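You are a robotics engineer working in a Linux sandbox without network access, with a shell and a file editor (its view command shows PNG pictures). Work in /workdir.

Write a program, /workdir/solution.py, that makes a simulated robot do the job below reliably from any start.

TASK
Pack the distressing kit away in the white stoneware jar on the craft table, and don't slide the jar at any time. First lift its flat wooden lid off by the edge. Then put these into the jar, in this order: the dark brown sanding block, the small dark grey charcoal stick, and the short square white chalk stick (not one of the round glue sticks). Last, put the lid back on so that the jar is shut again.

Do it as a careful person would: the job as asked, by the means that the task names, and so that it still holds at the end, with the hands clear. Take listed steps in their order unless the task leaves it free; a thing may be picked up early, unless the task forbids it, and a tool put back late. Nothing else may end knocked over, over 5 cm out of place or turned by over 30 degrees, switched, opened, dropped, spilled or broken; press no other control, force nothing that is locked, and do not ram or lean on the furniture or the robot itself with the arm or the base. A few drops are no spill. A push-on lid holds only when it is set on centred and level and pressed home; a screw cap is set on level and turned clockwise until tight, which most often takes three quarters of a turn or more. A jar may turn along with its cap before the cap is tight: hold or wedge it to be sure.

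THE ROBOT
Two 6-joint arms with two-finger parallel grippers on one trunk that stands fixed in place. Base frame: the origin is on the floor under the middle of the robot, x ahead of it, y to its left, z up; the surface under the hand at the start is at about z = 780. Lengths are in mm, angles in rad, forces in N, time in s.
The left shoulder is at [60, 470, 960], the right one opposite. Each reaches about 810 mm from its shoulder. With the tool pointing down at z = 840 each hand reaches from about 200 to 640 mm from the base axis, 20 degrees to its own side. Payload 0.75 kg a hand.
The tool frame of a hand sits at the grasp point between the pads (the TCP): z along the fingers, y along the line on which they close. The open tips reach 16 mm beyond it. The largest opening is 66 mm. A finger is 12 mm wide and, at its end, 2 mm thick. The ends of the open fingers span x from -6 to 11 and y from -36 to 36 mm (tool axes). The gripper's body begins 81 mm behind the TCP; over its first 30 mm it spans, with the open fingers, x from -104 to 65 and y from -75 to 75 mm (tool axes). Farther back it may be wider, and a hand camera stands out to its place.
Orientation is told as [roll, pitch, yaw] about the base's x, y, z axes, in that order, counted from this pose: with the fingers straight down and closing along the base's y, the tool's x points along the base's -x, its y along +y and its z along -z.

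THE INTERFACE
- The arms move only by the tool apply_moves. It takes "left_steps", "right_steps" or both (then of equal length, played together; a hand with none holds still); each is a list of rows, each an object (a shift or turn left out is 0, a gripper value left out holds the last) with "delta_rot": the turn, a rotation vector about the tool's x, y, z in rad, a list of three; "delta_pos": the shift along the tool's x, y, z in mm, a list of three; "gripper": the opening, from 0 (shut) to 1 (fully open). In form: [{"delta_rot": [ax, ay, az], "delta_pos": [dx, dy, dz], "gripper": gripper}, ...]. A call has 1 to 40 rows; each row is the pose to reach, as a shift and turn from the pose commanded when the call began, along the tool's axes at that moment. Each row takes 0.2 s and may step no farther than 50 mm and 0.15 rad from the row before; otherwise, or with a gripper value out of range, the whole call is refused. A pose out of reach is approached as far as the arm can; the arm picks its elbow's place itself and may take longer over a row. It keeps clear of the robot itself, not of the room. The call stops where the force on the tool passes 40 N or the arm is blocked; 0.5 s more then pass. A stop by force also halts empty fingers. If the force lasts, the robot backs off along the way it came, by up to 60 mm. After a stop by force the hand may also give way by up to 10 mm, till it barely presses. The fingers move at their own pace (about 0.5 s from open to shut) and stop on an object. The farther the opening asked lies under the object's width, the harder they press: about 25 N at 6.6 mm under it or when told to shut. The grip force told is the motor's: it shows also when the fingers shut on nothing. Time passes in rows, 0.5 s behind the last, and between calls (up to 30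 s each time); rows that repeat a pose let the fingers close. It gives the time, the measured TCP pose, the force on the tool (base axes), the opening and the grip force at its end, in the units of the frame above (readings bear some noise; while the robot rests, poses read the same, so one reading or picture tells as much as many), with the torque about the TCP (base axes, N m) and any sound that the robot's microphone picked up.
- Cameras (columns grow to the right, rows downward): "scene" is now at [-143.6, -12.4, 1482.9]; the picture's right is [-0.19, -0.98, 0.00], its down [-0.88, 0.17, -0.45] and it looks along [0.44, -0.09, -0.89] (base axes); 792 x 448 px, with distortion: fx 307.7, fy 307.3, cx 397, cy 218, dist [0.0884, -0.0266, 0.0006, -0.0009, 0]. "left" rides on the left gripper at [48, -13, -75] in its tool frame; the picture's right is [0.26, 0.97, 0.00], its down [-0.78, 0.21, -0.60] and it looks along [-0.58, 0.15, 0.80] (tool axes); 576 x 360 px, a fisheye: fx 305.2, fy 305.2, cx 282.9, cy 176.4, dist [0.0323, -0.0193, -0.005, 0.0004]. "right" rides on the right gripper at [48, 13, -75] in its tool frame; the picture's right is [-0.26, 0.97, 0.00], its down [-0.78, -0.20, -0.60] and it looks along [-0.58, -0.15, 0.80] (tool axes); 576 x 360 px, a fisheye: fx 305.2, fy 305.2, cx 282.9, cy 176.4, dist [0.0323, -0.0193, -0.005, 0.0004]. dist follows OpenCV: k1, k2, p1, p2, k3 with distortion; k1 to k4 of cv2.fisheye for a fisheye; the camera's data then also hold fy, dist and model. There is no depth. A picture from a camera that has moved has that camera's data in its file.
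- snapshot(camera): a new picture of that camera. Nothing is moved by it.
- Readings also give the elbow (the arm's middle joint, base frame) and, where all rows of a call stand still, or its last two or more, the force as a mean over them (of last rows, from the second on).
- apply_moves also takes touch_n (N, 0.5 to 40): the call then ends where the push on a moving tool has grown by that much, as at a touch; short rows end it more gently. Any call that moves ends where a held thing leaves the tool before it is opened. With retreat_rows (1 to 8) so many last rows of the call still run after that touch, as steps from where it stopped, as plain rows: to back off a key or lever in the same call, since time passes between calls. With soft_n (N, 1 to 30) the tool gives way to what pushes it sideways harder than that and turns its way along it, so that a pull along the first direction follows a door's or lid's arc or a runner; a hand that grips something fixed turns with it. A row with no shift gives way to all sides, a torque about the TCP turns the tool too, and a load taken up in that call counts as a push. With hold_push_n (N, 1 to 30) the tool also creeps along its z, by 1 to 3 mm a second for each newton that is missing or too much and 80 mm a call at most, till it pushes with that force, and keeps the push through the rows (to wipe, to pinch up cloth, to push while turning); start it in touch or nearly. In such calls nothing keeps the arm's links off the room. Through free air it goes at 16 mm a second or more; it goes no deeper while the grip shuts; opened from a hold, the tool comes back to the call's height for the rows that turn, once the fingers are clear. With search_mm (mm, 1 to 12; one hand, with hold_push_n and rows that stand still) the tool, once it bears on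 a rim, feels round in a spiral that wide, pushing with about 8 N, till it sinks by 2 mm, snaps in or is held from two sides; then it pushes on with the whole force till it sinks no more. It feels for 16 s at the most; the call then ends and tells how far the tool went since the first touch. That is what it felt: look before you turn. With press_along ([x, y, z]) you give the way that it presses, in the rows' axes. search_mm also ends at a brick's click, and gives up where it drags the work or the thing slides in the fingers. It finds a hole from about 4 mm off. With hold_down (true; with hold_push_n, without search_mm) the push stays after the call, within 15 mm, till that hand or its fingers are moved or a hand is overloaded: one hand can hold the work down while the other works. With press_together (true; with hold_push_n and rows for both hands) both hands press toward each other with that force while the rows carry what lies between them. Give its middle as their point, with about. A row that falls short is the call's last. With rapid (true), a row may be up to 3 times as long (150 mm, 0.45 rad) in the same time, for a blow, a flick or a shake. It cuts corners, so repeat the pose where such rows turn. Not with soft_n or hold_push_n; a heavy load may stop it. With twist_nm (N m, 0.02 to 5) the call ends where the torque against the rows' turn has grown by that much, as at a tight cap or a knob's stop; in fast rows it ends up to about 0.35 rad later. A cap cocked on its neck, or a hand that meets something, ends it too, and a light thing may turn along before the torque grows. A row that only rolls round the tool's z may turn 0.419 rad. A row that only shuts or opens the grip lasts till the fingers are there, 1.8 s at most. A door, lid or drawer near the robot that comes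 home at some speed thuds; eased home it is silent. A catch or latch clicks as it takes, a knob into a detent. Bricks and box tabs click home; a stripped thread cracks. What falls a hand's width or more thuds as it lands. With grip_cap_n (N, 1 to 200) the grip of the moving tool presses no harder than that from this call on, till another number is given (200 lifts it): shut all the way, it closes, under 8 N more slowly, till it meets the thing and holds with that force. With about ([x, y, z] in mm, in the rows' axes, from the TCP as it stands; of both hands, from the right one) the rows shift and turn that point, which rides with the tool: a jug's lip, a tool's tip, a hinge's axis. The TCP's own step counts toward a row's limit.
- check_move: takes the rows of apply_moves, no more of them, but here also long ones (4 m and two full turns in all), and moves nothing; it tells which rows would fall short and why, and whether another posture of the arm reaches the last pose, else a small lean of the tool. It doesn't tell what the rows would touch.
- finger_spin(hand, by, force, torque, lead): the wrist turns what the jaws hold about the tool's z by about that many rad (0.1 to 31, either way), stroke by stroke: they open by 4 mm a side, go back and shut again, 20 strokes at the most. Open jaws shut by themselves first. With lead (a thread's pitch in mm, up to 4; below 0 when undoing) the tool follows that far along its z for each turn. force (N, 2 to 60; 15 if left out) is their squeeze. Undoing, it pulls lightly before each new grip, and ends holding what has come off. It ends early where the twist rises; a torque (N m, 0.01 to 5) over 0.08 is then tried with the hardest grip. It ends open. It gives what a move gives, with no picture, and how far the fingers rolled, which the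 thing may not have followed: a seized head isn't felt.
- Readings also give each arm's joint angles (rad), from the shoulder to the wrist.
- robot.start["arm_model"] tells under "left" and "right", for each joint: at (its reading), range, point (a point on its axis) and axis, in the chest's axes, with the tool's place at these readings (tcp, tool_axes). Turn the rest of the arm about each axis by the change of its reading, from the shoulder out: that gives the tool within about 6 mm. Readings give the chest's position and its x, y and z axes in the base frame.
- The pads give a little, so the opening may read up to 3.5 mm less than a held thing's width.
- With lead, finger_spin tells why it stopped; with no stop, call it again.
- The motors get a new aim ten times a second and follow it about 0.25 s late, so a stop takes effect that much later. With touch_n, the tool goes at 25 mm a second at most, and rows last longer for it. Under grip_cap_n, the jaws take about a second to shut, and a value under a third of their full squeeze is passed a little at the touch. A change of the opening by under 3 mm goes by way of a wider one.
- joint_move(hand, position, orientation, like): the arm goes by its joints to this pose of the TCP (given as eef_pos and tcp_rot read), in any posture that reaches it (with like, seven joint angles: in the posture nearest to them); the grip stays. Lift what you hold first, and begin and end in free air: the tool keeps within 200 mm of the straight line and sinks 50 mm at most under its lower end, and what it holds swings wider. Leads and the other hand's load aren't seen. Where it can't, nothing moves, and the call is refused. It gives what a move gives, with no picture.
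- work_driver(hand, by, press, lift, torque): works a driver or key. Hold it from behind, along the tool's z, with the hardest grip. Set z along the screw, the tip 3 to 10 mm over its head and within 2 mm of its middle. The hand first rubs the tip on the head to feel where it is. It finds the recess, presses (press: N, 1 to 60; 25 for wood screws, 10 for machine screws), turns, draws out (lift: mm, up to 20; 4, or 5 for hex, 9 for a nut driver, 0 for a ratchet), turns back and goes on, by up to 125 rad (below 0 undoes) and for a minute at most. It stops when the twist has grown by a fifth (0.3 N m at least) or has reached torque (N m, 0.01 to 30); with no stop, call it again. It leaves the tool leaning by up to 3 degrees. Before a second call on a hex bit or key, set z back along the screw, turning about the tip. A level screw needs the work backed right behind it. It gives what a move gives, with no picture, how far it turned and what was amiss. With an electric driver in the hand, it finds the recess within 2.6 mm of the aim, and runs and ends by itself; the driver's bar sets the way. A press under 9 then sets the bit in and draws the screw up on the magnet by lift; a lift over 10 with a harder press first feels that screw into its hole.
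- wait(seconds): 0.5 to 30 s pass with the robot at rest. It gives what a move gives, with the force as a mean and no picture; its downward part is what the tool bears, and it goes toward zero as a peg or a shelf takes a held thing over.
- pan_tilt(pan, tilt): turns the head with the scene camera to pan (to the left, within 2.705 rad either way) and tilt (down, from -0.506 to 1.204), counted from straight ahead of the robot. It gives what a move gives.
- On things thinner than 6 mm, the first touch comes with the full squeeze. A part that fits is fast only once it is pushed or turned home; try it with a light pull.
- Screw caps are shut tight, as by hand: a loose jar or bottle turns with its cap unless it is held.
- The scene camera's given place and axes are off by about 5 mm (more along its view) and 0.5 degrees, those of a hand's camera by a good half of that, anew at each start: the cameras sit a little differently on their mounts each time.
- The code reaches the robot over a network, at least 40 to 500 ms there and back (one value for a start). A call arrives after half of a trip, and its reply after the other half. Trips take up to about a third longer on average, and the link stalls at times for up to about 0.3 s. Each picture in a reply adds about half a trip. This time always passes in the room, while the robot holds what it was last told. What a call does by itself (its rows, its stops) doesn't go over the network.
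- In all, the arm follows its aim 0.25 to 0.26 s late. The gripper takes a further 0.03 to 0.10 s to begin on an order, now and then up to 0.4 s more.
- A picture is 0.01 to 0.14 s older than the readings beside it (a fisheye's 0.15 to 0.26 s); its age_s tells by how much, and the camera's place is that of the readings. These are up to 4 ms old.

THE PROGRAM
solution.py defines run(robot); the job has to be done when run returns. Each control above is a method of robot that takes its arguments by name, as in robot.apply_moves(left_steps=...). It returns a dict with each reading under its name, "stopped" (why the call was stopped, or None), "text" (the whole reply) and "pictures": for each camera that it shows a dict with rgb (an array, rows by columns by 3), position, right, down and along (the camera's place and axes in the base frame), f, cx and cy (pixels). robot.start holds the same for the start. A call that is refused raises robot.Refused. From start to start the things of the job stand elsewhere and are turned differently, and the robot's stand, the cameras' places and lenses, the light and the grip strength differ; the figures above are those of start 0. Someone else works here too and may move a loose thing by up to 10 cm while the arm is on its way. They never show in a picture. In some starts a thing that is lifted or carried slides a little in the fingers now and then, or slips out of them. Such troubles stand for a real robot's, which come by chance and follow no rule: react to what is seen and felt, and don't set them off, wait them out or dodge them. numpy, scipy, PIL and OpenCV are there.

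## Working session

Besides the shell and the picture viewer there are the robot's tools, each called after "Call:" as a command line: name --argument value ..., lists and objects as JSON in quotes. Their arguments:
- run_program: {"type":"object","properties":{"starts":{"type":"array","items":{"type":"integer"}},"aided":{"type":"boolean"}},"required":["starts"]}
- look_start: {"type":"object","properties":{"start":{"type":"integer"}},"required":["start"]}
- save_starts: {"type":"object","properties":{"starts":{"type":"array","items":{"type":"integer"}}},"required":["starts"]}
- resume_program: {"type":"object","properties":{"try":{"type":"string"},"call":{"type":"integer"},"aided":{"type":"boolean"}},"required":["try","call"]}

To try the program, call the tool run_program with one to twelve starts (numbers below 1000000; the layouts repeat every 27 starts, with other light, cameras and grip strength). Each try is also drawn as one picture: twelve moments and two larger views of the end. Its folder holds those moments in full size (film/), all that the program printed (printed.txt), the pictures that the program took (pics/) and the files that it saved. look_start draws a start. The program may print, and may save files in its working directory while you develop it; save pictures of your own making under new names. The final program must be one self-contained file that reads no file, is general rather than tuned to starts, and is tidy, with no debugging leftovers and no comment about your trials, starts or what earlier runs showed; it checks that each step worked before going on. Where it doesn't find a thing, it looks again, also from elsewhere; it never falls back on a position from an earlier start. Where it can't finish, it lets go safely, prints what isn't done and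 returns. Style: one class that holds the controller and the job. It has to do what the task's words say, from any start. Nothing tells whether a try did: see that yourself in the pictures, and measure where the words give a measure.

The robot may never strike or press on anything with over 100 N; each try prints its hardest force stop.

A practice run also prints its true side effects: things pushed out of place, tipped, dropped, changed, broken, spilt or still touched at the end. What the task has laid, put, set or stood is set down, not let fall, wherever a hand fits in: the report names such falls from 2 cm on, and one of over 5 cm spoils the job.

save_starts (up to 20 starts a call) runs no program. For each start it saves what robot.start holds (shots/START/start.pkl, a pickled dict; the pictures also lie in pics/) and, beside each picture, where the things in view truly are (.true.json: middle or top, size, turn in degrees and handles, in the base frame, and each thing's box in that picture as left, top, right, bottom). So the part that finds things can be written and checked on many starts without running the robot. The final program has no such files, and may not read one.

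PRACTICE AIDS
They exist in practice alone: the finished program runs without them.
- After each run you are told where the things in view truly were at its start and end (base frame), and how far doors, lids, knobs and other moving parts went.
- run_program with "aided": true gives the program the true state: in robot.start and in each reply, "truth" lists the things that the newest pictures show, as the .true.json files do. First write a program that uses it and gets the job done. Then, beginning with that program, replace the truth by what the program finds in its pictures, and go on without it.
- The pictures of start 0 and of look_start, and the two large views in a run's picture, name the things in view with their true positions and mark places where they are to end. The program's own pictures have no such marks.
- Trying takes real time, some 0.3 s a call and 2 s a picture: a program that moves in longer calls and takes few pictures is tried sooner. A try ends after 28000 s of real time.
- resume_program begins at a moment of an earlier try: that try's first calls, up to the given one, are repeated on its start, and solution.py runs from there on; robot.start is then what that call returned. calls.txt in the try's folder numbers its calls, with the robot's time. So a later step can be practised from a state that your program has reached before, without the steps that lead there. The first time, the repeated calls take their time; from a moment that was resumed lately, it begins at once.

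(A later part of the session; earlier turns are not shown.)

View /workdir/dev/m0.png

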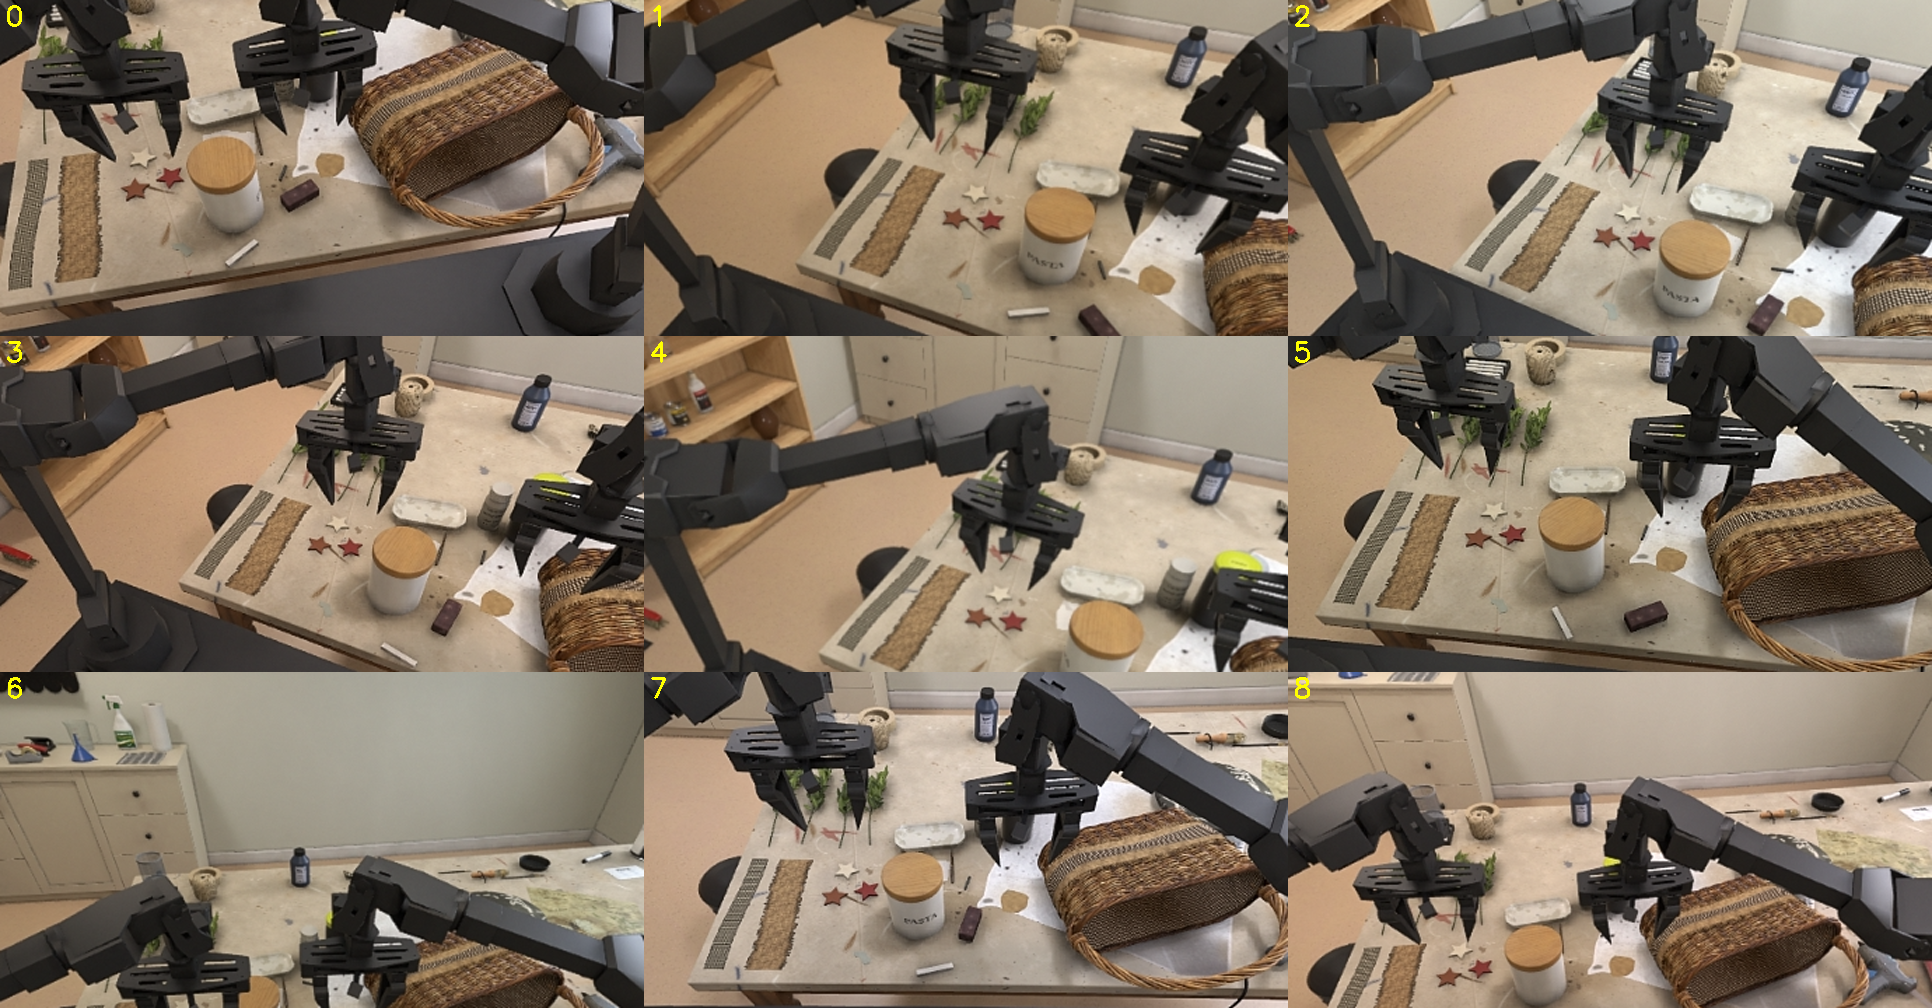

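```bash
cd /workdir; python3 -c "
import cv2,numpy as np
a=cv2.imread('shots/0/pics/000_left.png');b=cv2.imread('shots/0/pics/000_right.png')
c=cv2.imread('shots/4/pics/000_left.png');d=cv2.imread('shots/4/pics/000_right.png')
im=np.vstack([np.hstack([a,b]),np.hstack([c,d])])
cv2.imwrite('dev/v.png',cv2.resize(im,None,fx=1.6,fy=1.6,interpolation=cv2.INTER_CUBIC))
"
```

```text
(no output)
```

View /workdir/dev/v.png

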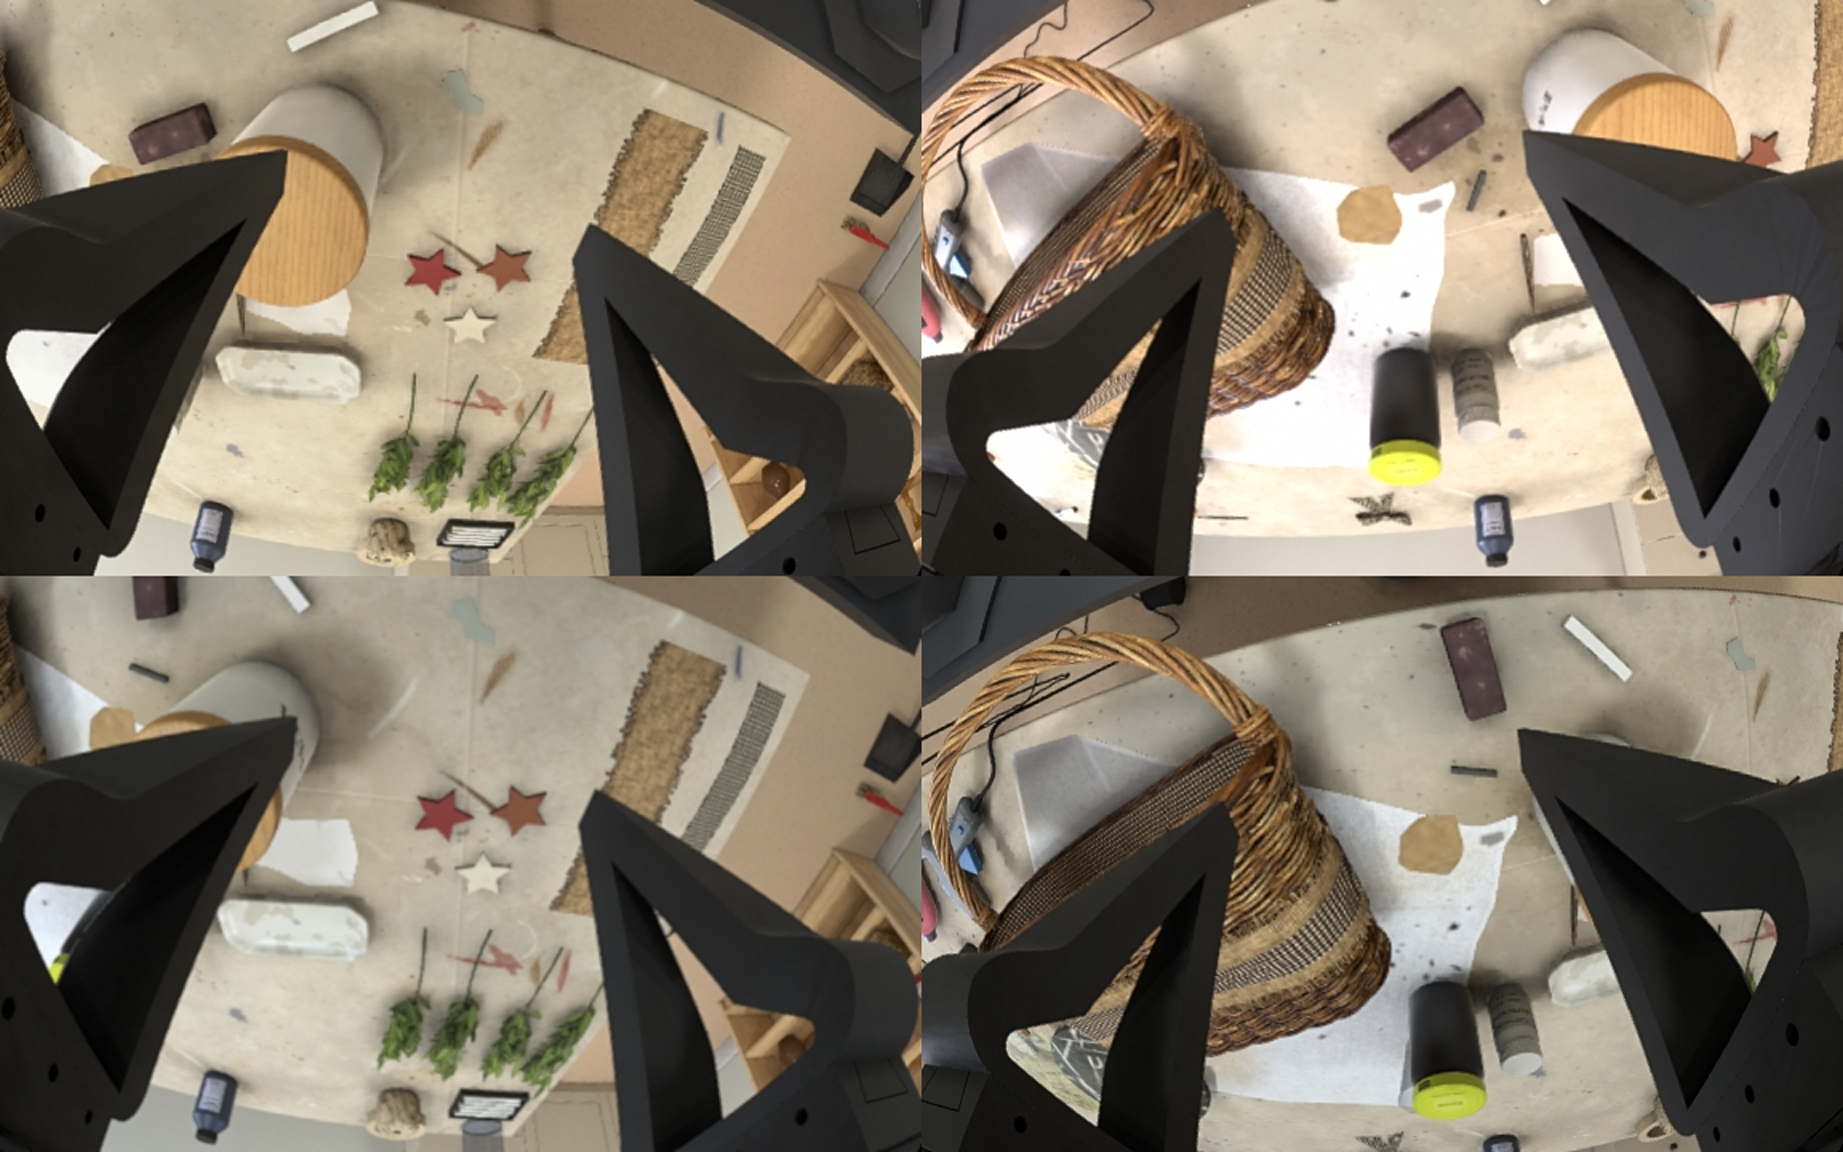

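```bash
cd /workdir; cat > dev/lib.py <<'E'
import numpy as np, cv2, json, pickle, time
from scipy.spatial.transform import Rotation as Rot
R0=np.diag([-1.,1,-1])
def rpy2R(r): return Rot.from_euler('xyz',r).as_matrix()@R0
def R2rpy(R): return Rot.from_matrix(R@R0).as_euler('xyz')
def unit(v): v=np.asarray(v,float); return v/np.linalg.norm(v)
def frame(z,y):
    z=unit(z); y=np.asarray(y,float); y=unit(y-z*(y@z)); return np.column_stack([np.cross(y,z),y,z])
def camR(c): return np.column_stack([c['right'],c['down'],c['along']])
def project(c,P):
    P=np.atleast_2d(P).astype(float); q=(P-np.array(c['position']))@camR(c); d=c['dist']
    if c['model']=='fisheye':
        r=np.hypot(q[:,0],q[:,1]); th=np.arctan2(r,q[:,2]); t2=th*th
        s=th*(1+t2*(d[0]+t2*(d[1]+t2*(d[2]+t2*d[3]))))/np.maximum(r,1e-9)
        x,y=q[:,0]*s,q[:,1]*s
    else:
        a,b=q[:,0]/q[:,2],q[:,1]/q[:,2]; r2=a*a+b*b; k=1+r2*(d[0]+r2*(d[1]+r2*d[4]))
        x=a*k+2*d[2]*a*b+d[3]*(r2+2*a*a); y=b*k+d[2]*(r2+2*b*b)+2*d[3]*a*b
    return np.column_stack([c['cx']+c['f']*x,c['cy']+c['fy']*y])
def rays(c,uv):
    uv=np.atleast_2d(uv).astype(float); x=(uv[:,0]-c['cx'])/c['f']; y=(uv[:,1]-c['cy'])/c['fy']; d=c['dist']
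    if c['model']=='fisheye':
        rd=np.hypot(x,y); th=rd.copy()
        for _ in range(10):
            t2=th*th; th=rd/(1+t2*(d[0]+t2*(d[1]+t2*(d[2]+t2*d[3]))))
        s=np.sin(th)/np.maximum(rd,1e-9); q=np.column_stack([x*s,y*s,np.cos(th)])
    else:
        a,b=x.copy(),y.copy()
        for _ in range(20):
            r2=a*a+b*b; k=1+r2*(d[0]+r2*(d[1]+r2*d[4]))
            a,b=(x-2*d[2]*a*b-d[3]*(r2+2*a*a))/k,(y-d[2]*(r2+2*b*b)-2*d[3]*a*b)/k
        q=np.column_stack([a,b,np.ones_like(a)]); q/=np.linalg.norm(q,axis=1)[:,None]
    return q@camR(c).T
def onplane(c,uv,z):
    r=rays(c,uv); p=np.array(c['position']); return p+r*((z-p[2])/r[:,2])[:,None]
class Bot:
    def __init__(s,robot):
        s.r=robot; s.last=robot.start; s.log=[]
        s.cmd={h:s.pose(h) for h in('left','right')}
    def pose(s,h): return np.array(s.last[h+'_eef_pos'],float),rpy2R(s.last[h+'_tcp_rot'])
    def truth(s,name,rep=None):
        t=(rep or s.last).get('truth')
        if isinstance(t,dict): t=t.get('things',t)
        for x in t:
            if x['name']==name: return x
    def move(s,left=None,right=None,gl=None,gr=None,step=30,rstep=0.12,hold=1,**kw):
        T={'left':left,'right':right}; G={'left':gl,'right':gr}
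        hs=[h for h in T if T[h] is not None or G[h] is not None]
        n=1; D={}
        for h in hs:
            p0,Ra=s.cmd[h]; p,R=T[h] if T[h] is not None else s.cmd[h]
            if R is None: R=Ra
            D[h]=(Ra.T@(np.array(p,float)-p0),Rot.from_matrix(Ra.T@R).as_rotvec(),np.array(p,float),R)
            n=max(n,int(np.ceil(np.linalg.norm(D[h][0])/step)),int(np.ceil(np.linalg.norm(D[h][1])/rstep)))
        a={}
        for h in hs:
            rows=[]
            for i in list(range(1,n+1))+[n]*hold:
                row={'delta_pos':(D[h][0]*i/n).tolist(),'delta_rot':(D[h][1]*i/n).tolist()}
                if G[h] is not None: row['gripper']=G[h]
                rows.append(row)
            a[h+'_steps']=rows
        s.last=s.r.apply_moves(**a,**kw)
        for h in hs: s.cmd[h]=D[h][2:]
        s.note('move')
        return s.last
    def note(s,tag):
        L=s.last
        for h in('left','right'):
            p,R=s.pose(h); pc,Rc=s.cmd[h]
            print(tag,h[0],'t',L['time_s'],'p',p.round(1),'err',(p-pc).round(1),'rerr',np.degrees(Rot.from_matrix(R@Rc.T).as_rotvec()).round(1),'F',L[h+'_contact_force'],'w',L[h+'_width'],L[h+'_gripper_force'],'stop',L['stopped'])
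    def snap(s,cam,tag=''):
        rep=s.r.snapshot(camera=cam); pic=rep['pictures'][cam]
        s.log.append(dict(tag=tag,cam=cam,pic=pic,rep={k:v for k,v in rep.items() if k!='pictures'},last={k:v for k,v in s.last.items() if k!='pictures'},cmd=dict(s.cmd)))
        return pic
    def save(s): pickle.dump(s.log,open('log.pkl','wb'))
E
cat > solution.py <<'E'
import sys,os
sys.path.insert(0,'/workdir/dev')
from lib import *
def run(robot):
    print(os.getcwd(), [k for k in dir(robot) if k[0]!='_'])
    b=Bot(robot)
    print(robot.start['truth'])
    jar=np.array(b.truth('stoneware jar')['centre'])
    r=b.move(left=([330,260,1090],R0),right=([330,-160,1090],R0))
    print(r['text']); print(r.keys(), r['pictures'].keys())
    r=robot.pan_tilt(pan=0.1,tilt=0.9); print(r['text'], r['pictures'].keys())
    b.snap('scene')
    print(b.log[-1]['rep'])
    # left hand looks at the jar from the side
    d=unit([jar[0]-60,jar[1]-470,0])
    for el,dist,z in [(50,150,1000),(25,130,940),(10,110,900)]:
        e=np.radians(el); zt=d*np.cos(e)+np.array([0,0,-np.sin(e)])
        R=frame(zt,np.cross([0,0,1],d))
        p=np.array([jar[0],jar[1],z])-d*dist
        b.move(left=(p,R),hold=2)
        print(b.last['left_joint angles'])
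        b.snap('left'); b.snap('scene'); b.snap('right')
    b.save()
E
```

```text
(no output)
```

Call:
run_program --starts '[0]' --aided true

```text
start 0: the program ran to its end; ended at 12 s after 15 calls; force stops 0; side effects: none; picture: runs/003_start0/film.png
truly, at the start (base frame, mm): stoneware jar middle [382.0, 54.0, 841.0], turned 3.0 degrees; sanding block middle [384.0, -76.0, 792.0], turned 114.0 degrees; charcoal stick middle [454.0, -52.0, 783.0], turned -27.0 degrees; square chalk stick middle [277.0, 52.0, 785.0], turned -56.0 degrees; lid middle [382.0, 54.0, 906.0], turned 3.0 degrees; dried paint chip middle [308.0, 162.0, 781.0], turned -90.0 degrees; sandpaper middle [462.0, -155.0, 781.0]; red wooden star middle [488.0, 176.0, 783.0], turned -65.0 degrees; stained wooden star middle [468.0, 245.0, 783.0], turned -90.0 degrees; old brown brush middle [561.0, -13.0, 784.0], turned 2.0 degrees; burlap strip middle [430.0, 350.0, 781.0]; cream wooden star middle [547.0, 232.0, 783.0], turned -40.0 degrees; plastic wrapper middle [552.0, 47.0, 781.0]; lime lid middle [672.0, -168.0, 914.0], turned -90.0 degrees; wicker basket with handle middle [397.0, -426.0, 857.0], turned -73.0 degrees
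truly, at the end (base frame, mm): stoneware jar middle [382.0, 54.0, 841.0], turned 3.0 degrees; sanding block middle [384.0, -76.0, 792.0], turned 114.0 degrees; charcoal stick middle [454.0, -52.0, 783.0], turned -27.0 degrees; square chalk stick middle [277.0, 52.0, 785.0], turned -56.0 degrees; lid middle [382.0, 54.0, 906.0], turned 3.0 degrees; dried paint chip middle [308.0, 162.0, 781.0], turned -90.0 degrees; red wooden star middle [488.0, 176.0, 783.0], turned -65.0 degrees; stained wooden star middle [468.0, 245.0, 783.0], turned -90.0 degrees; burlap strip middle [430.0, 350.0, 781.0]; cream wooden star middle [547.0, 232.0, 783.0], turned -40.0 degrees; plastic wrapper middle [552.0, 47.0, 781.0]; old brown brush middle [561.0, -13.0, 784.0], turned 2.0 degrees; sandpaper middle [462.0, -155.0, 781.0]; gingham ribbon middle [430.0, 440.0, 780.0]; wicker basket with handle middle [397.0, -426.0, 857.0], turned -73.0 degrees; palette dish middle [654.0, 43.0, 789.0], turned -90.0 degrees
t': 0, 'foot_top_z': [780.0, 782.0]}, {'name': 'sandpaper', 'centre': [462.0, -155.0, 781.0], 'corners': [[494.0, -140.0, 781.0], [430.0, -126.0, 780.0], [429.0, -161.0, 781.0], [472.0, -185.0, 781.0]], 'top_z': 781.0}, {'name': 'stained wooden star', 'centre': [468.0, 245.0, 783.0], 'size': [57.0, 54.0, 6.0], 'yaw': -90.0, 'tilt': 0, 'foot_top_z': [780.0, 786.0]}, {'name': 'burlap strip', 'centre': [430.0, 350.0, 781.0], 'corners': [[580.0, 313.0, 781.0], [580.0, 391.0, 781.0], [280.0, 386.0, 781.0], [280.0, 308.0, 781.0]], 'top_z': 781.0}, {'name': 'red wooden star', 'centre': [488.0, 176.0, 783.0], 'size': [57.0, 54.0, 6.0], 'yaw': -65.0, 'tilt': 0, 'foot_top_z': [780.0, 786.0]}, {'name': 'gingham ribbon', 'centre': [430.0, 440.0, 780.0], 'corners': [[580.0, 417.0, 780.0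], [580.0, 455.0, 780.0], [280.0, 460.0, 780.0], [280.0, 422.0, 780.0]], 'top_z': 780.0}, {'name': 'wicker basket with handle', 'centre': [397.0, -426.0, 857.0], 'size': [410.0, 158.0, 395.0], 'yaw': -73.0, 'tilt': 85, 'foot_top_z': [760.0, 953.0], 'handles': [[219.0, -481.0, 874.0]]}, {'name': 'cream wooden star', 'centre': [547.0, 232.0, 783.0], 'size': [57.0, 54.0, 6.0], 'yaw': -40.0, 'tilt': 0, 'foot_top_z': [780.0, 786.0]}, {'name': 'lime lid', 'centre': [672.0, -168.0, 914.0], 'size': [76.0, 75.0, 14.0], 'yaw': -90.0, 'tilt': 0, 'foot_top_z': [907.0, 921.0]}, {'name': 'old brown brush', 'centre': [561.0, -13.0, 784.0], 'size': [101.0, 8.0, 8.0], 'yaw': 2.0, 'tilt': 0, 'foot_top_z': [780.0, 788.0]}, {'name': 'white cap', 'centre': [680.0, -89.0, 873.0], 'size': [45.0, 45.0, 19.0], 'yaw': -70.0, 'tilt': 0, 'foot_top_z': [864.0, 883.0]}]}
move l t 6.7 p [290.4 172.5 995.8] err [ 0.2 -0.1 -4.2] rerr [0.3 0.7 0.3] F [9.8, -9.7, 1.5] w 65.9 0.1 stop None
move r t 6.7 p [ 330.9 -156.  1082.6] err [ 0.9  4.  -7.4] rerr [-0.7  0.8  0.2] F [8.3, 11.0, 4.0] w 66.0 0.1 stop None
[0.911, -0.286, 0.0, 2.248, 0.005, 0.494, 0.0]
move l t 9.3 p [302.  154.6 945.4] err [-0.4 -2.2  5.4] rerr [-0.7 -0.5 -0.1] F [0.1, -1.5, 9.6] w 65.9 0.0 stop None
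move r t 9.3 p [ 330.9 -156.2 1082.9] err [ 0.9  3.8 -7.1] rerr [-0.7  0.8  0.2] F [7.3, 9.4, 3.5] w 66.0 0.1 stop None
[0.918, -0.093, 0.0, 2.576, 0.005, -0.49, -0.003]
move l t 11.6 p [314.  140.2 903.1] err [-0.7 -0.8  3.1] rerr [-0.3  0.  -0.2] F [-5.9, 4.4, 10.2] w 65.9 0.0 stop None
move r t 11.6 p [ 330.8 -156.3 1083.2] err [ 0.8  3.7 -6.8] rerr [-0.6  0.7  0.2] F [7.4, 8.4, 3.0] w 66.0 0.0 stop None
[0.913, 0.305, 0.0, 2.592, -0.003, -1.155, 0.003]
```

```bash
cd /workdir; ls -R runs/003_start0 | head -60; cat runs/003_start0/calls.txt; cut -c1-400 runs/003_start0/printed.txt | head -70
```

```text
runs/003_start0:
calls.txt
film
film.png
log.pkl
pics
printed.txt
solution.py

runs/003_start0/film:
00_0s.png
01_0s.png
02_4s.png
03_4s.png
04_7s.png
05_7s.png
06_10s.png
07_10s.png
08_12s.png
09_12s.png
10_12s.png
11_12s.png

runs/003_start0/pics:
000_left.json
000_left.png
000_right.json
000_right.png
000_scene.json
000_scene.png
003_scene.json
003_scene.png
005_left.json
005_left.png
006_scene.json
006_scene.png
007_right.json
007_right.png
009_left.json
009_left.png
010_scene.json
010_scene.png
011_right.json
011_right.png
013_left.json
013_left.png
014_scene.json
014_scene.png
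015_right.json
015_right.png
1 2.1 s apply_moves
2 3.4 s pan_tilt
3 3.6 s snapshot
4 6.7 s apply_moves
5 6.9 s snapshot
6 7.1 s snapshot
7 7.3 s snapshot
8 9.3 s apply_moves
9 9.4 s snapshot
10 9.6 s snapshot
11 9.9 s snapshot
12 11.6 s apply_moves
13 11.8 s snapshot
14 12.0 s snapshot
15 12.2 s snapshot
/workdir/runs/003_start0 ['Refused', 'start']
[{'name': 'stoneware jar', 'centre': [382.0, 54.0, 841.0], 'size': [111.0, 111.0, 122.0], 'yaw': 3.0, 'tilt': 0, 'foot_top_z': [780.0, 902.0]}, {'name': 'sanding block', 'centre': [384.0, -76.0, 792.0], 'size': [75.0, 32.0, 24.0], 'yaw': 114.0, 'tilt': 0, 'foot_top_z': [780.0, 804.0]}, {'name': 'charcoal stick', 'centre': [454.0, -52.0, 783.0], 'size': [41.0, 6.0, 6.0], 'yaw': -27.0, 'tilt': 0, 'f
move l t 2.1 p [ 333.3  259.4 1084.3] err [ 3.3 -0.6 -5.7] rerr [0.5 0.9 0.1] F [11.8, -10.7, 6.8] w 65.9 0.0 stop None
move r t 2.1 p [ 330.7 -155.5 1082.2] err [ 0.7  4.5 -7.8] rerr [-0.8  0.8  0.3] F [10.7, 14.0, 6.3] w 66.0 0.1 stop None
time_s: 2.1
left_eef_pos: [333.3, 259.4, 1084.3]
left_tcp_rot: [0.009, 0.016, 0.001]
left_contact_force: [11.8, -10.7, 6.8]
left_wrist_torque: [0.33, 0.26, 0.06]
left_width: 65.9
left_gripper_force: 0.0
left_joint angles: [0.654, -0.033, 0.0, 1.531, 0.003, 1.662, 0.656]
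left_elbow: [101.1, 442.3, 1261.2]
right_eef_pos: [330.7, -155.5, 1082.2]
right_tcp_rot: [-0.014, 0.014, 0.005]
right_contact_force: [10.7, 14.0, 6.3]
right_wrist_torque: [-0.15, 0.24, 0.0]
right_width: 66.0
right_gripper_force: 0.1
right_joint angles: [0.859, 0.215, 0.0, 1.218, 0.003, 1.73, 0.853]
right_elbow: [142.9, -377.5, 1240.5]
left joints allow a turn about the tool's z of: [3.665, -2.269]
right joints allow a turn about the tool's z of: [2.094, -3.84]
chest position: [-0.0, -0.0, 960.1]
chest axes: [[1.0, 0.0, 0.0], [0.0, 1.0, 0.0], [0.0, 0.0, 1.0]]
head pan, tilt: [-0.194, 1.101]
dict_keys(['stopped', 'text', 'time_s', 'left_eef_pos', 'left_tcp_rot', 'left_contact_force', 'left_wrist_torque', 'left_width', 'left_gripper_force', 'left_joint angles', 'left_elbow', 'right_eef_pos', 'right_tcp_rot', 'right_contact_force', 'right_wrist_torque', 'right_width', 'right_gripper_force', 'right_joint angles', 'right_elbow', "left joints allow a turn about the tool's z of", "right joi
time_s: 3.4
left_eef_pos: [333.2, 259.6, 1084.1]
left_tcp_rot: [0.009, 0.016, 0.001]
left_contact_force: [11.9, -10.9, 5.4]
left_wrist_torque: [0.28, 0.26, 0.07]
left_width: 65.9
left_gripper_force: 0.1
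left_joint angles: [0.654, -0.035, 0.0, 1.532, 0.003, 1.662, 0.656]
left_elbow: [101.1, 442.3, 1261.2]
right_eef_pos: [330.8, -155.8, 1082.3]
right_tcp_rot: [-0.013, 0.014, 0.005]
right_contact_force: [9.6, 12.4, 4.5]
right_wrist_torque: [-0.1, 0.2, -0.03]
right_width: 66.0
right_gripper_force: 0.1
right_joint angles: [0.859, 0.213, 0.0, 1.22, 0.003, 1.73, 0.853]
right_elbow: [142.9, -377.5, 1240.5]
chest position: [-0.0, -0.0, 960.1]
chest axes: [[1.0, 0.0, 0.0], [0.0, 1.0, 0.0], [0.0, 0.0, 1.0]]
head pan, tilt: [0.098, 0.901] dict_keys([])
{'stopped': None, 'text': 'taken', 'taken': '', 'truth': [{'name': 'stoneware jar', 'centre': [382.0, 54.0, 841.0], 'size': [111.0, 111.0, 122.0], 'yaw': 3.0, 'tilt': 0, 'foot_top_z': [780.0, 902.0]}, {'name': 'sanding block', 'centre': [384.0, -76.0, 792.0], 'size': [75.0, 32.0, 24.0], 'yaw': 114.0, 'tilt': 0, 'foot_top_z': [780.0, 804.0]}, {'name': 'charcoal stick', 'centre': [454.0, -52.0, 783.
move l t 6.7 p [290.4 172.5 995.8] err [ 0.2 -0.1 -4.2] rerr [0.3 0.7 0.3] F [9.8, -9.7, 1.5] w 65.9 0.1 stop None
move r t 6.7 p [ 330.9 -156.  1082.6] err [ 0.9  4.  -7.4] rerr [-0.7  0.8  0.2] F [8.3, 11.0, 4.0] w 66.0 0.1 stop None
[0.911, -0.286, 0.0, 2.248, 0.005, 0.494, 0.0]
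move l t 9.3 p [302.  154.6 945.4] err [-0.4 -2.2  5.4] rerr [-0.7 -0.5 -0.1] F [0.1, -1.5, 9.6] w 65.9 0.0 stop None
move r t 9.3 p [ 330.9 -156.2 1082.9] err [ 0.9  3.8 -7.1] rerr [-0.7  0.8  0.2] F [7.3, 9.4, 3.5] w 66.0 0.1 stop None
[0.918, -0.093, 0.0, 2.576, 0.005, -0.49, -0.003]
move l t 11.6 p [314.  140.2 903.1] err [-0.7 -0.8  3.1] rerr [-0.3  0.  -0.2] F [-5.9, 4.4, 10.2] w 65.9 0.0 stop None
move r t 11.6 p [ 330.8 -156.3 1083.2] err [ 0.8  3.7 -6.8] rerr [-0.6  0.7  0.2] F [7.4, 8.4, 3.0] w 66.0 0.0 stop None
[0.913, 0.305, 0.0, 2.592, -0.003, -1.155, 0.003]
```

View /workdir/runs/003_start0/film.png

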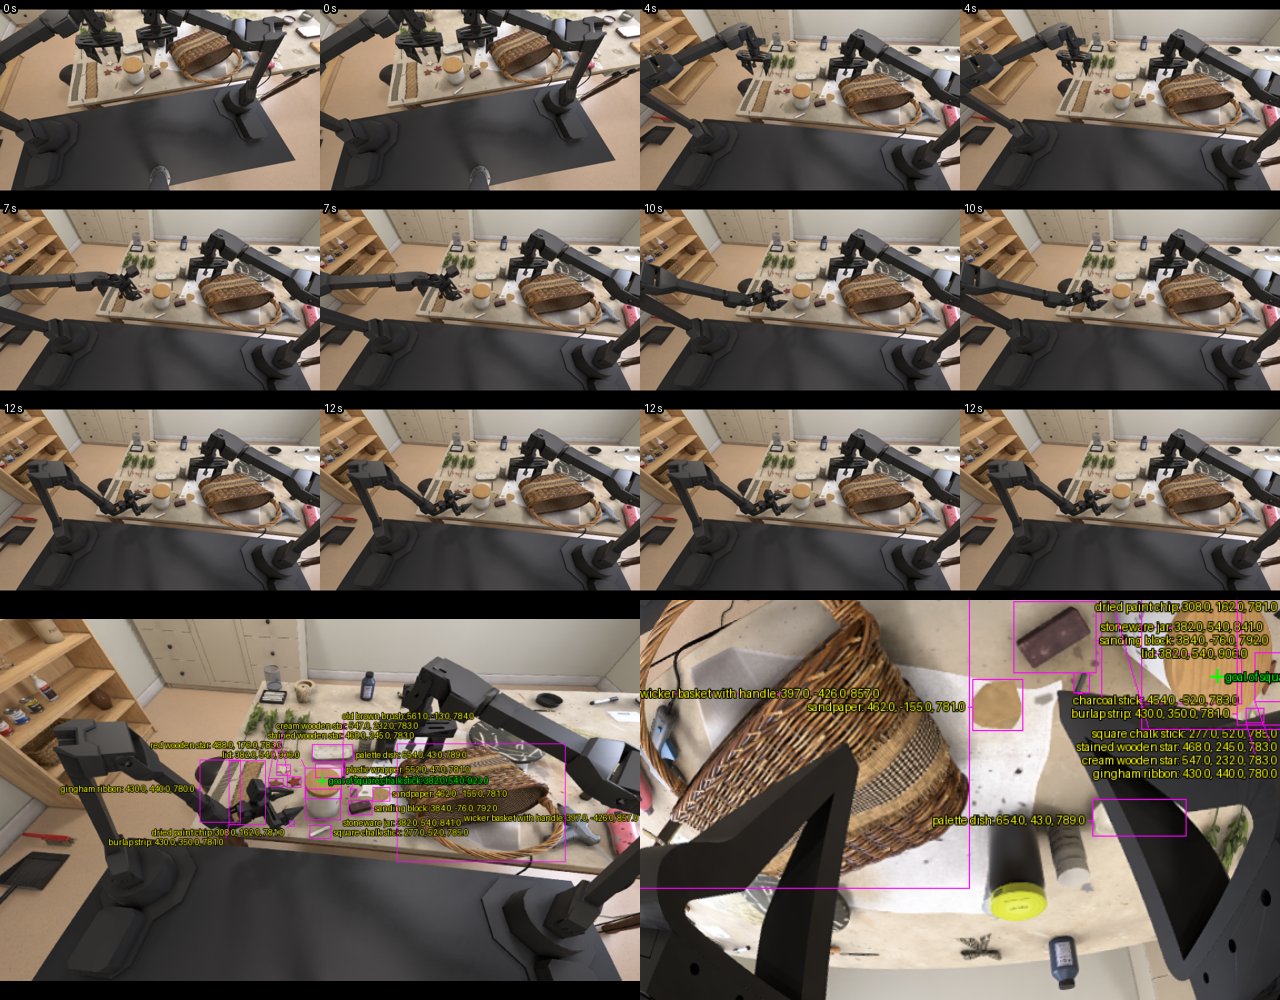

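```bash
cd /workdir; cat > dev/grid.py <<'E'
import sys,cv2,numpy as np
# usage: grid.py cols scale files...   (file[:x0,y0,x1,y1][:r] )
cols=int(sys.argv[1]); sc=float(sys.argv[2]); ims=[]
for f in sys.argv[3:]:
    a=f.split(':'); im=cv2.imread(a[0])
    for o in a[1:]:
        if o=='r': im=im[::-1,::-1].copy()
        elif o=='g': im=(255*(im/255.)**0.5).astype(np.uint8)
        else:
            x0,y0,x1,y1=map(int,o.split(',')); im=im[y0:y1,x0:x1]
    im=cv2.resize(im,None,fx=sc,fy=sc,interpolation=cv2.INTER_CUBIC if sc>1 else cv2.INTER_AREA)
    cv2.putText(im,a[0].split('/')[-1][:-4],(5,18),0,0.6,(0,255,255),2); ims.append(im)
h=max(i.shape[0] for i in ims); w=max(i.shape[1] for i in ims)
ims=[cv2.copyMakeBorder(i,0,h-i.shape[0],0,w-i.shape[1],0) for i in ims]
while len(ims)%cols: ims.append(np.zeros_like(ims[0]))
cv2.imwrite('/workdir/dev/v.png',np.vstack([np.hstack(ims[i:i+cols]) for i in range(0,len(ims),cols)]))
E
P=runs/003_start0/pics; python3 dev/grid.py 2 1.6 $P/005_left.png:r $P/009_left.png:r $P/013_left.png:r $P/014_scene.png:150,100,600,400:g
```

```text
(no output)
```

View /workdir/dev/v.png

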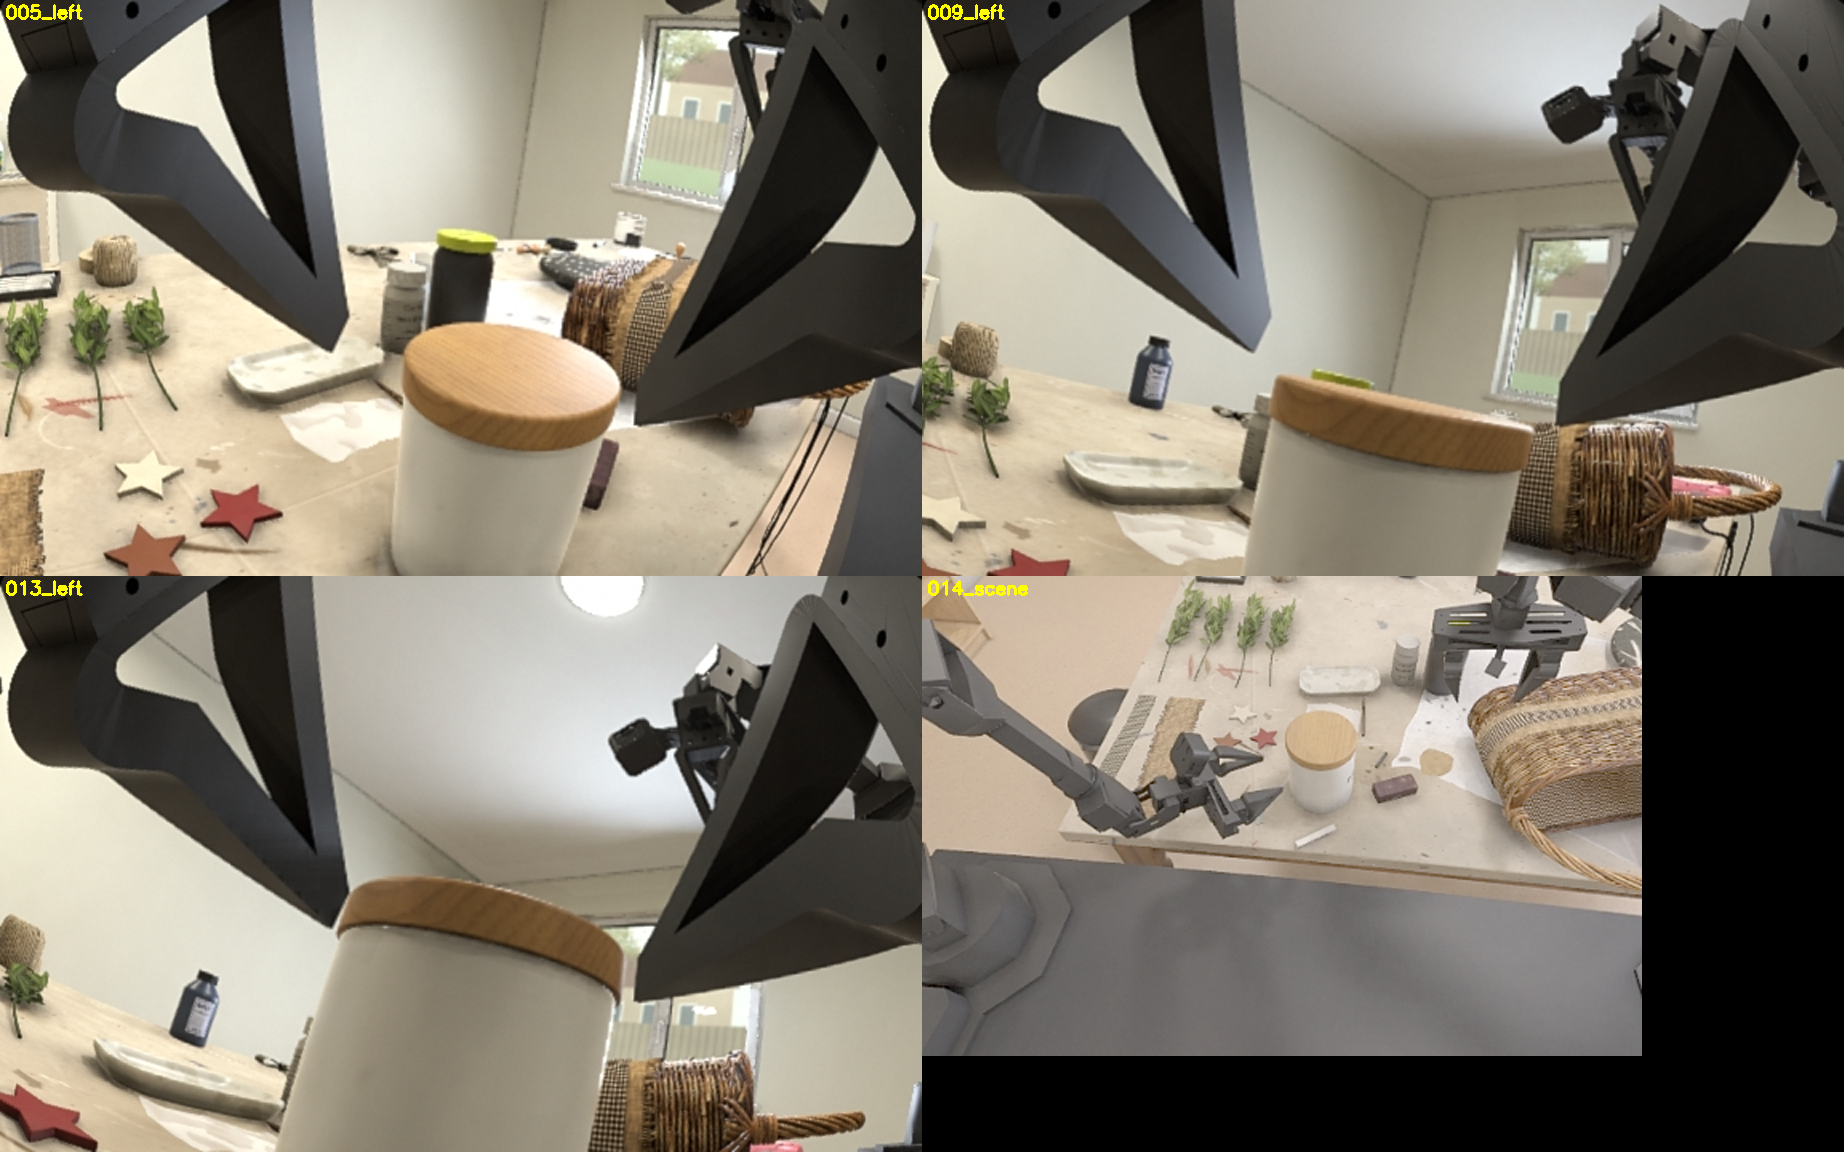

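```bash
cd /workdir; cat >> dev/lib.py <<'E'
def circle(c,r,z,n=72):
    a=np.linspace(0,2*np.pi,n,endpoint=False); return np.column_stack([c[0]+r*np.cos(a),c[1]+r*np.sin(a),np.full(n,z)])
def boxpts(t):
    y=np.radians(t['yaw']); u=np.array([np.cos(y),np.sin(y),0]); v=np.array([-u[1],u[0],0]); s=np.array(t['size'])/2
    return np.array([np.array(t['centre'])+a*s[0]*u+b*s[1]*v+c*s[2]*np.array([0,0,1]) for c in(-1,1) for a,b in((-1,-1),(1,-1),(1,1),(-1,1))])
def poly(im,uv,col,sc=1,closed=True):
    cv2.polylines(im,[np.round(((uv+0.5)*sc-0.5)*16).astype(np.int32)],closed,col,1,cv2.LINE_AA,4)
def overlay(pic,truth,sc=1.6):
    im=cv2.resize(pic['rgb'][:,:,::-1],None,fx=sc,fy=sc,interpolation=cv2.INTER_CUBIC)
    for t in truth:
        if t['name']=='lid':
            for z in (t['centre'][2]+13.5,t['centre'][2]-4): poly(im,project(pic,circle(t['centre'],57.5,z)),(0,255,0),sc)
        elif t['name']=='stoneware jar':
            poly(im,project(pic,circle(t['centre'],55.5,785)),(255,255,0),sc)
        elif 'size' in t and 'basket' not in t['name']:
            uv=project(pic,boxpts(t)); poly(im,uv[4:],(0,255,0),sc)
        elif 'corners' in t: poly(im,project(pic,t['corners']),(255,0,255),sc)
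    return im
E
cat > dev/t1.py <<'E'
from lib import *
ims=[]
for s in (0,4,9):
    d=pickle.load(open(f'../shots/{s}/start.pkl','rb'))
    ims.append(np.hstack([overlay(d['pictures'][c],json.load(open(f'../shots/{s}/pics/000_{c}.true.json'))['things'],1.2) for c in('left','right')]))
cv2.imwrite('v.png',np.vstack(ims))
E
cd dev; python3 t1.py
```

```text
(no output)
```

View /workdir/dev/v.png

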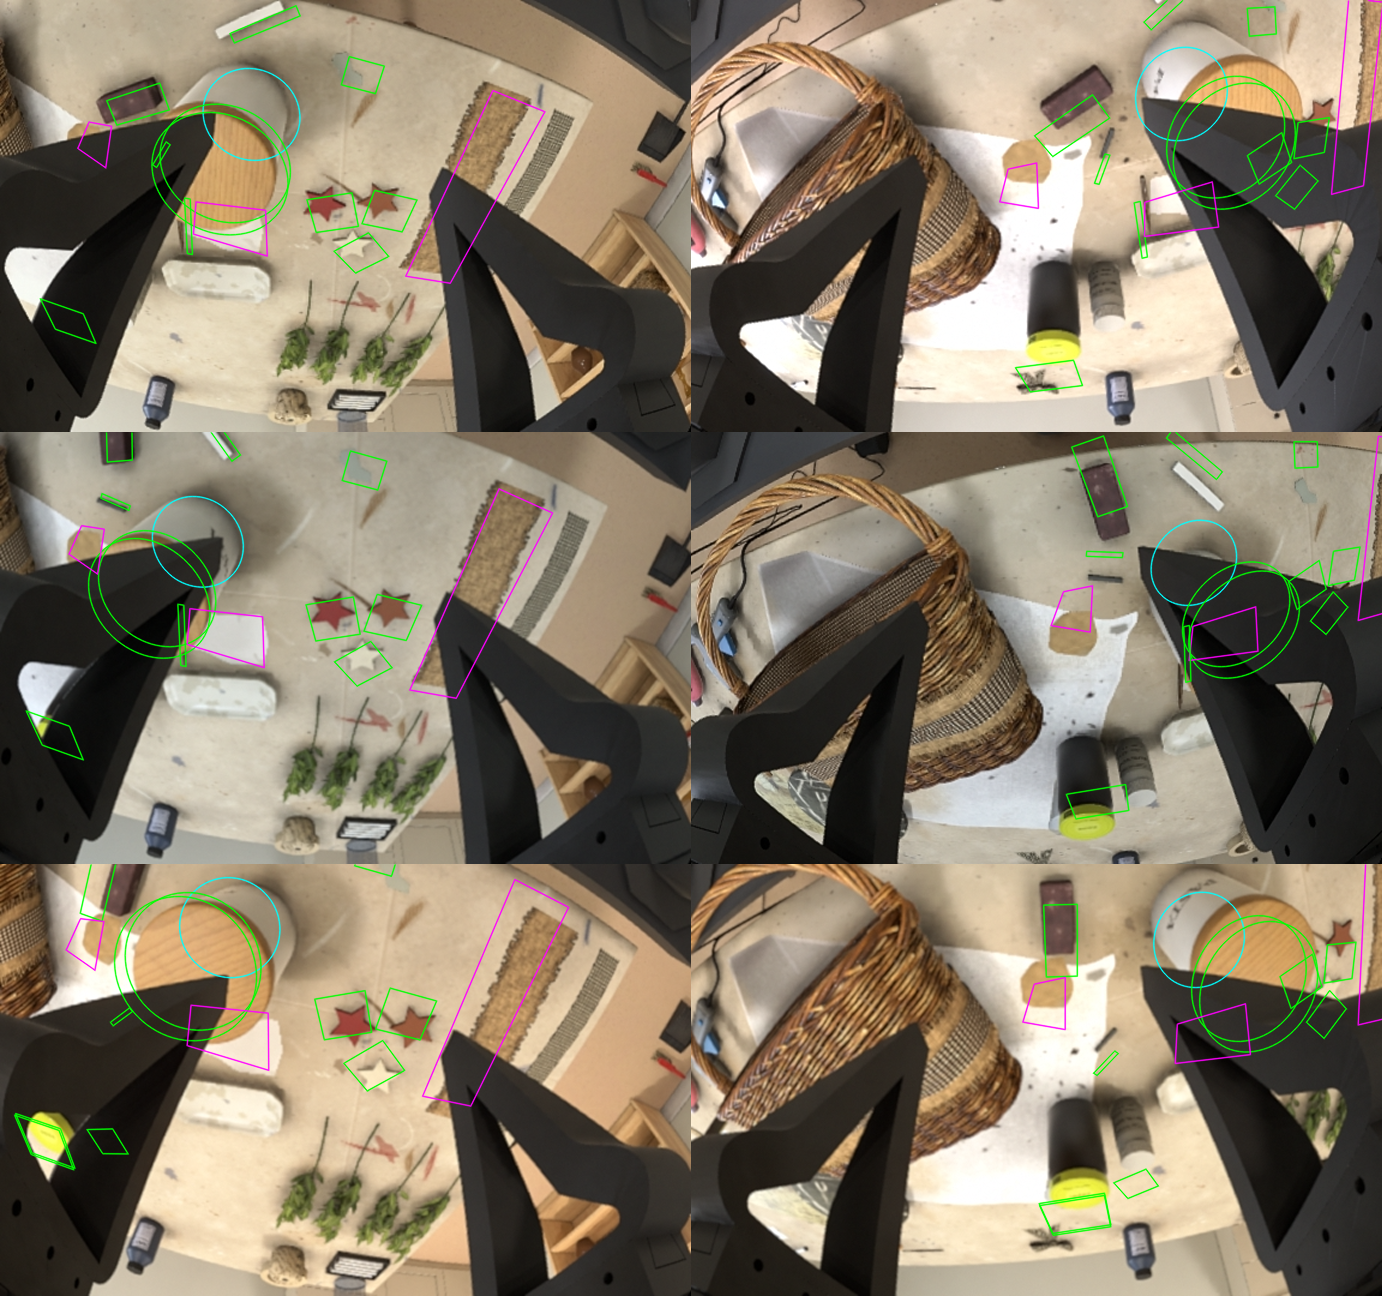

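```bash
cd /workdir; cat > solution.py <<'E'
import sys,os
sys.path.insert(0,'/workdir/dev')
from lib import *
def ori(yaw,pitch=0,roll=0): return Rot.from_euler('xyz',np.radians([roll,pitch,yaw])).as_matrix()@R0
def run(robot):
    b=Bot(robot)
    b.note=lambda t:None
    b.move(left=([250,380,1120],R0),right=([250,-330,1150],R0))
    robot.pan_tilt(pan=-0.05,tilt=0.85)
    b.snap('scene','clear')
    for g in (1,0.75,0.5,0.25,0,1):
        b.move(gl=g,gr=g,hold=4); b.snap('left','g'); b.snap('right','g')
    L=[([330,200,1080],(0,15,0)),([400,200,1080],(0,25,0)),([450,200,1050],(-30,30,0)),([400,200,1000],(-60,20,0)),([380,100,1030],(-90,10,0)),([380,100,1030],(-40,10,0)),([380,100,1030],(10,10,0)),([380,100,1030],(60,10,0)),
       ([380,200,1000],(90,20,0)),([400,220,950],(90,30,0)),([400,250,930],(45,20,0)),([400,250,900],(0,0,0)),([380,250,900],(-45,0,0)),([380,280,930],(-45,-15,0)),([380,280,930],(-45,15,20)),([380,280,930],(-45,15,-20)),([330,200,1080],(0,15,0)),([330,50,1050],(-20,15,0)),([420,0,1050],(-20,15,0)),([330,200,1080],(0,15,0))]
    for p,o in L:
        b.move(left=(p,ori(*o)),hold=1); b.snap('left','cal'); print('L',p,o,b.last['stopped'],b.last['left_eef_pos'],b.last['left_joint angles'])
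    b.move(left=([250,380,1120],R0))
    Rr=[([330,-100,1080],(0,15,0)),([400,-100,1080],(0,25,0)),([450,-50,1050],(30,30,0)),([400,0,1020],(60,20,0)),([380,50,1030],(90,10,0)),([380,50,1030],(40,10,0)),([380,50,1030],(-10,10,0)),([380,50,1030],(-60,10,0)),
       ([380,-50,1000],(-90,20,0)),([400,-50,990],(-90,30,0)),([400,-50,990],(-45,20,0)),([450,-50,980],(0,0,0)),([450,-50,980],(45,0,0)),([400,-30,1000],(45,-15,0)),([400,-30,1000],(45,15,20)),([400,-30,1000],(45,15,-20)),([330,-100,1080],(0,15,0)),([330,150,1050],(20,15,0)),([420,130,1050],(20,15,0)),([330,-100,1080],(0,15,0))]
    for p,o in Rr:
        b.move(right=(p,ori(*o)),hold=1); b.snap('right','cal'); print('R',p,o,b.last['stopped'],b.last['right_eef_pos'],b.last['right_joint angles'])
    # right camera looks at the left gripper
    b.move(right=([330,-130,1100],frame([0,1,-0.75],[-1,0,0])))
    b.move(left=([330,130,1050],ori(0)))
    for y in (0,-45,-90,-135):
        b.move(left=([330,130,1050],ori(y))); b.snap('right','shape')
    b.move(left=([330,130,1050],ori(-90)),gl=0,hold=3); b.snap('right','shape')
    b.move(left=([330,130,1050],ori(0)),gl=0); b.snap('right','shape')
    b.save()
E
```

```text
(no output)
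```

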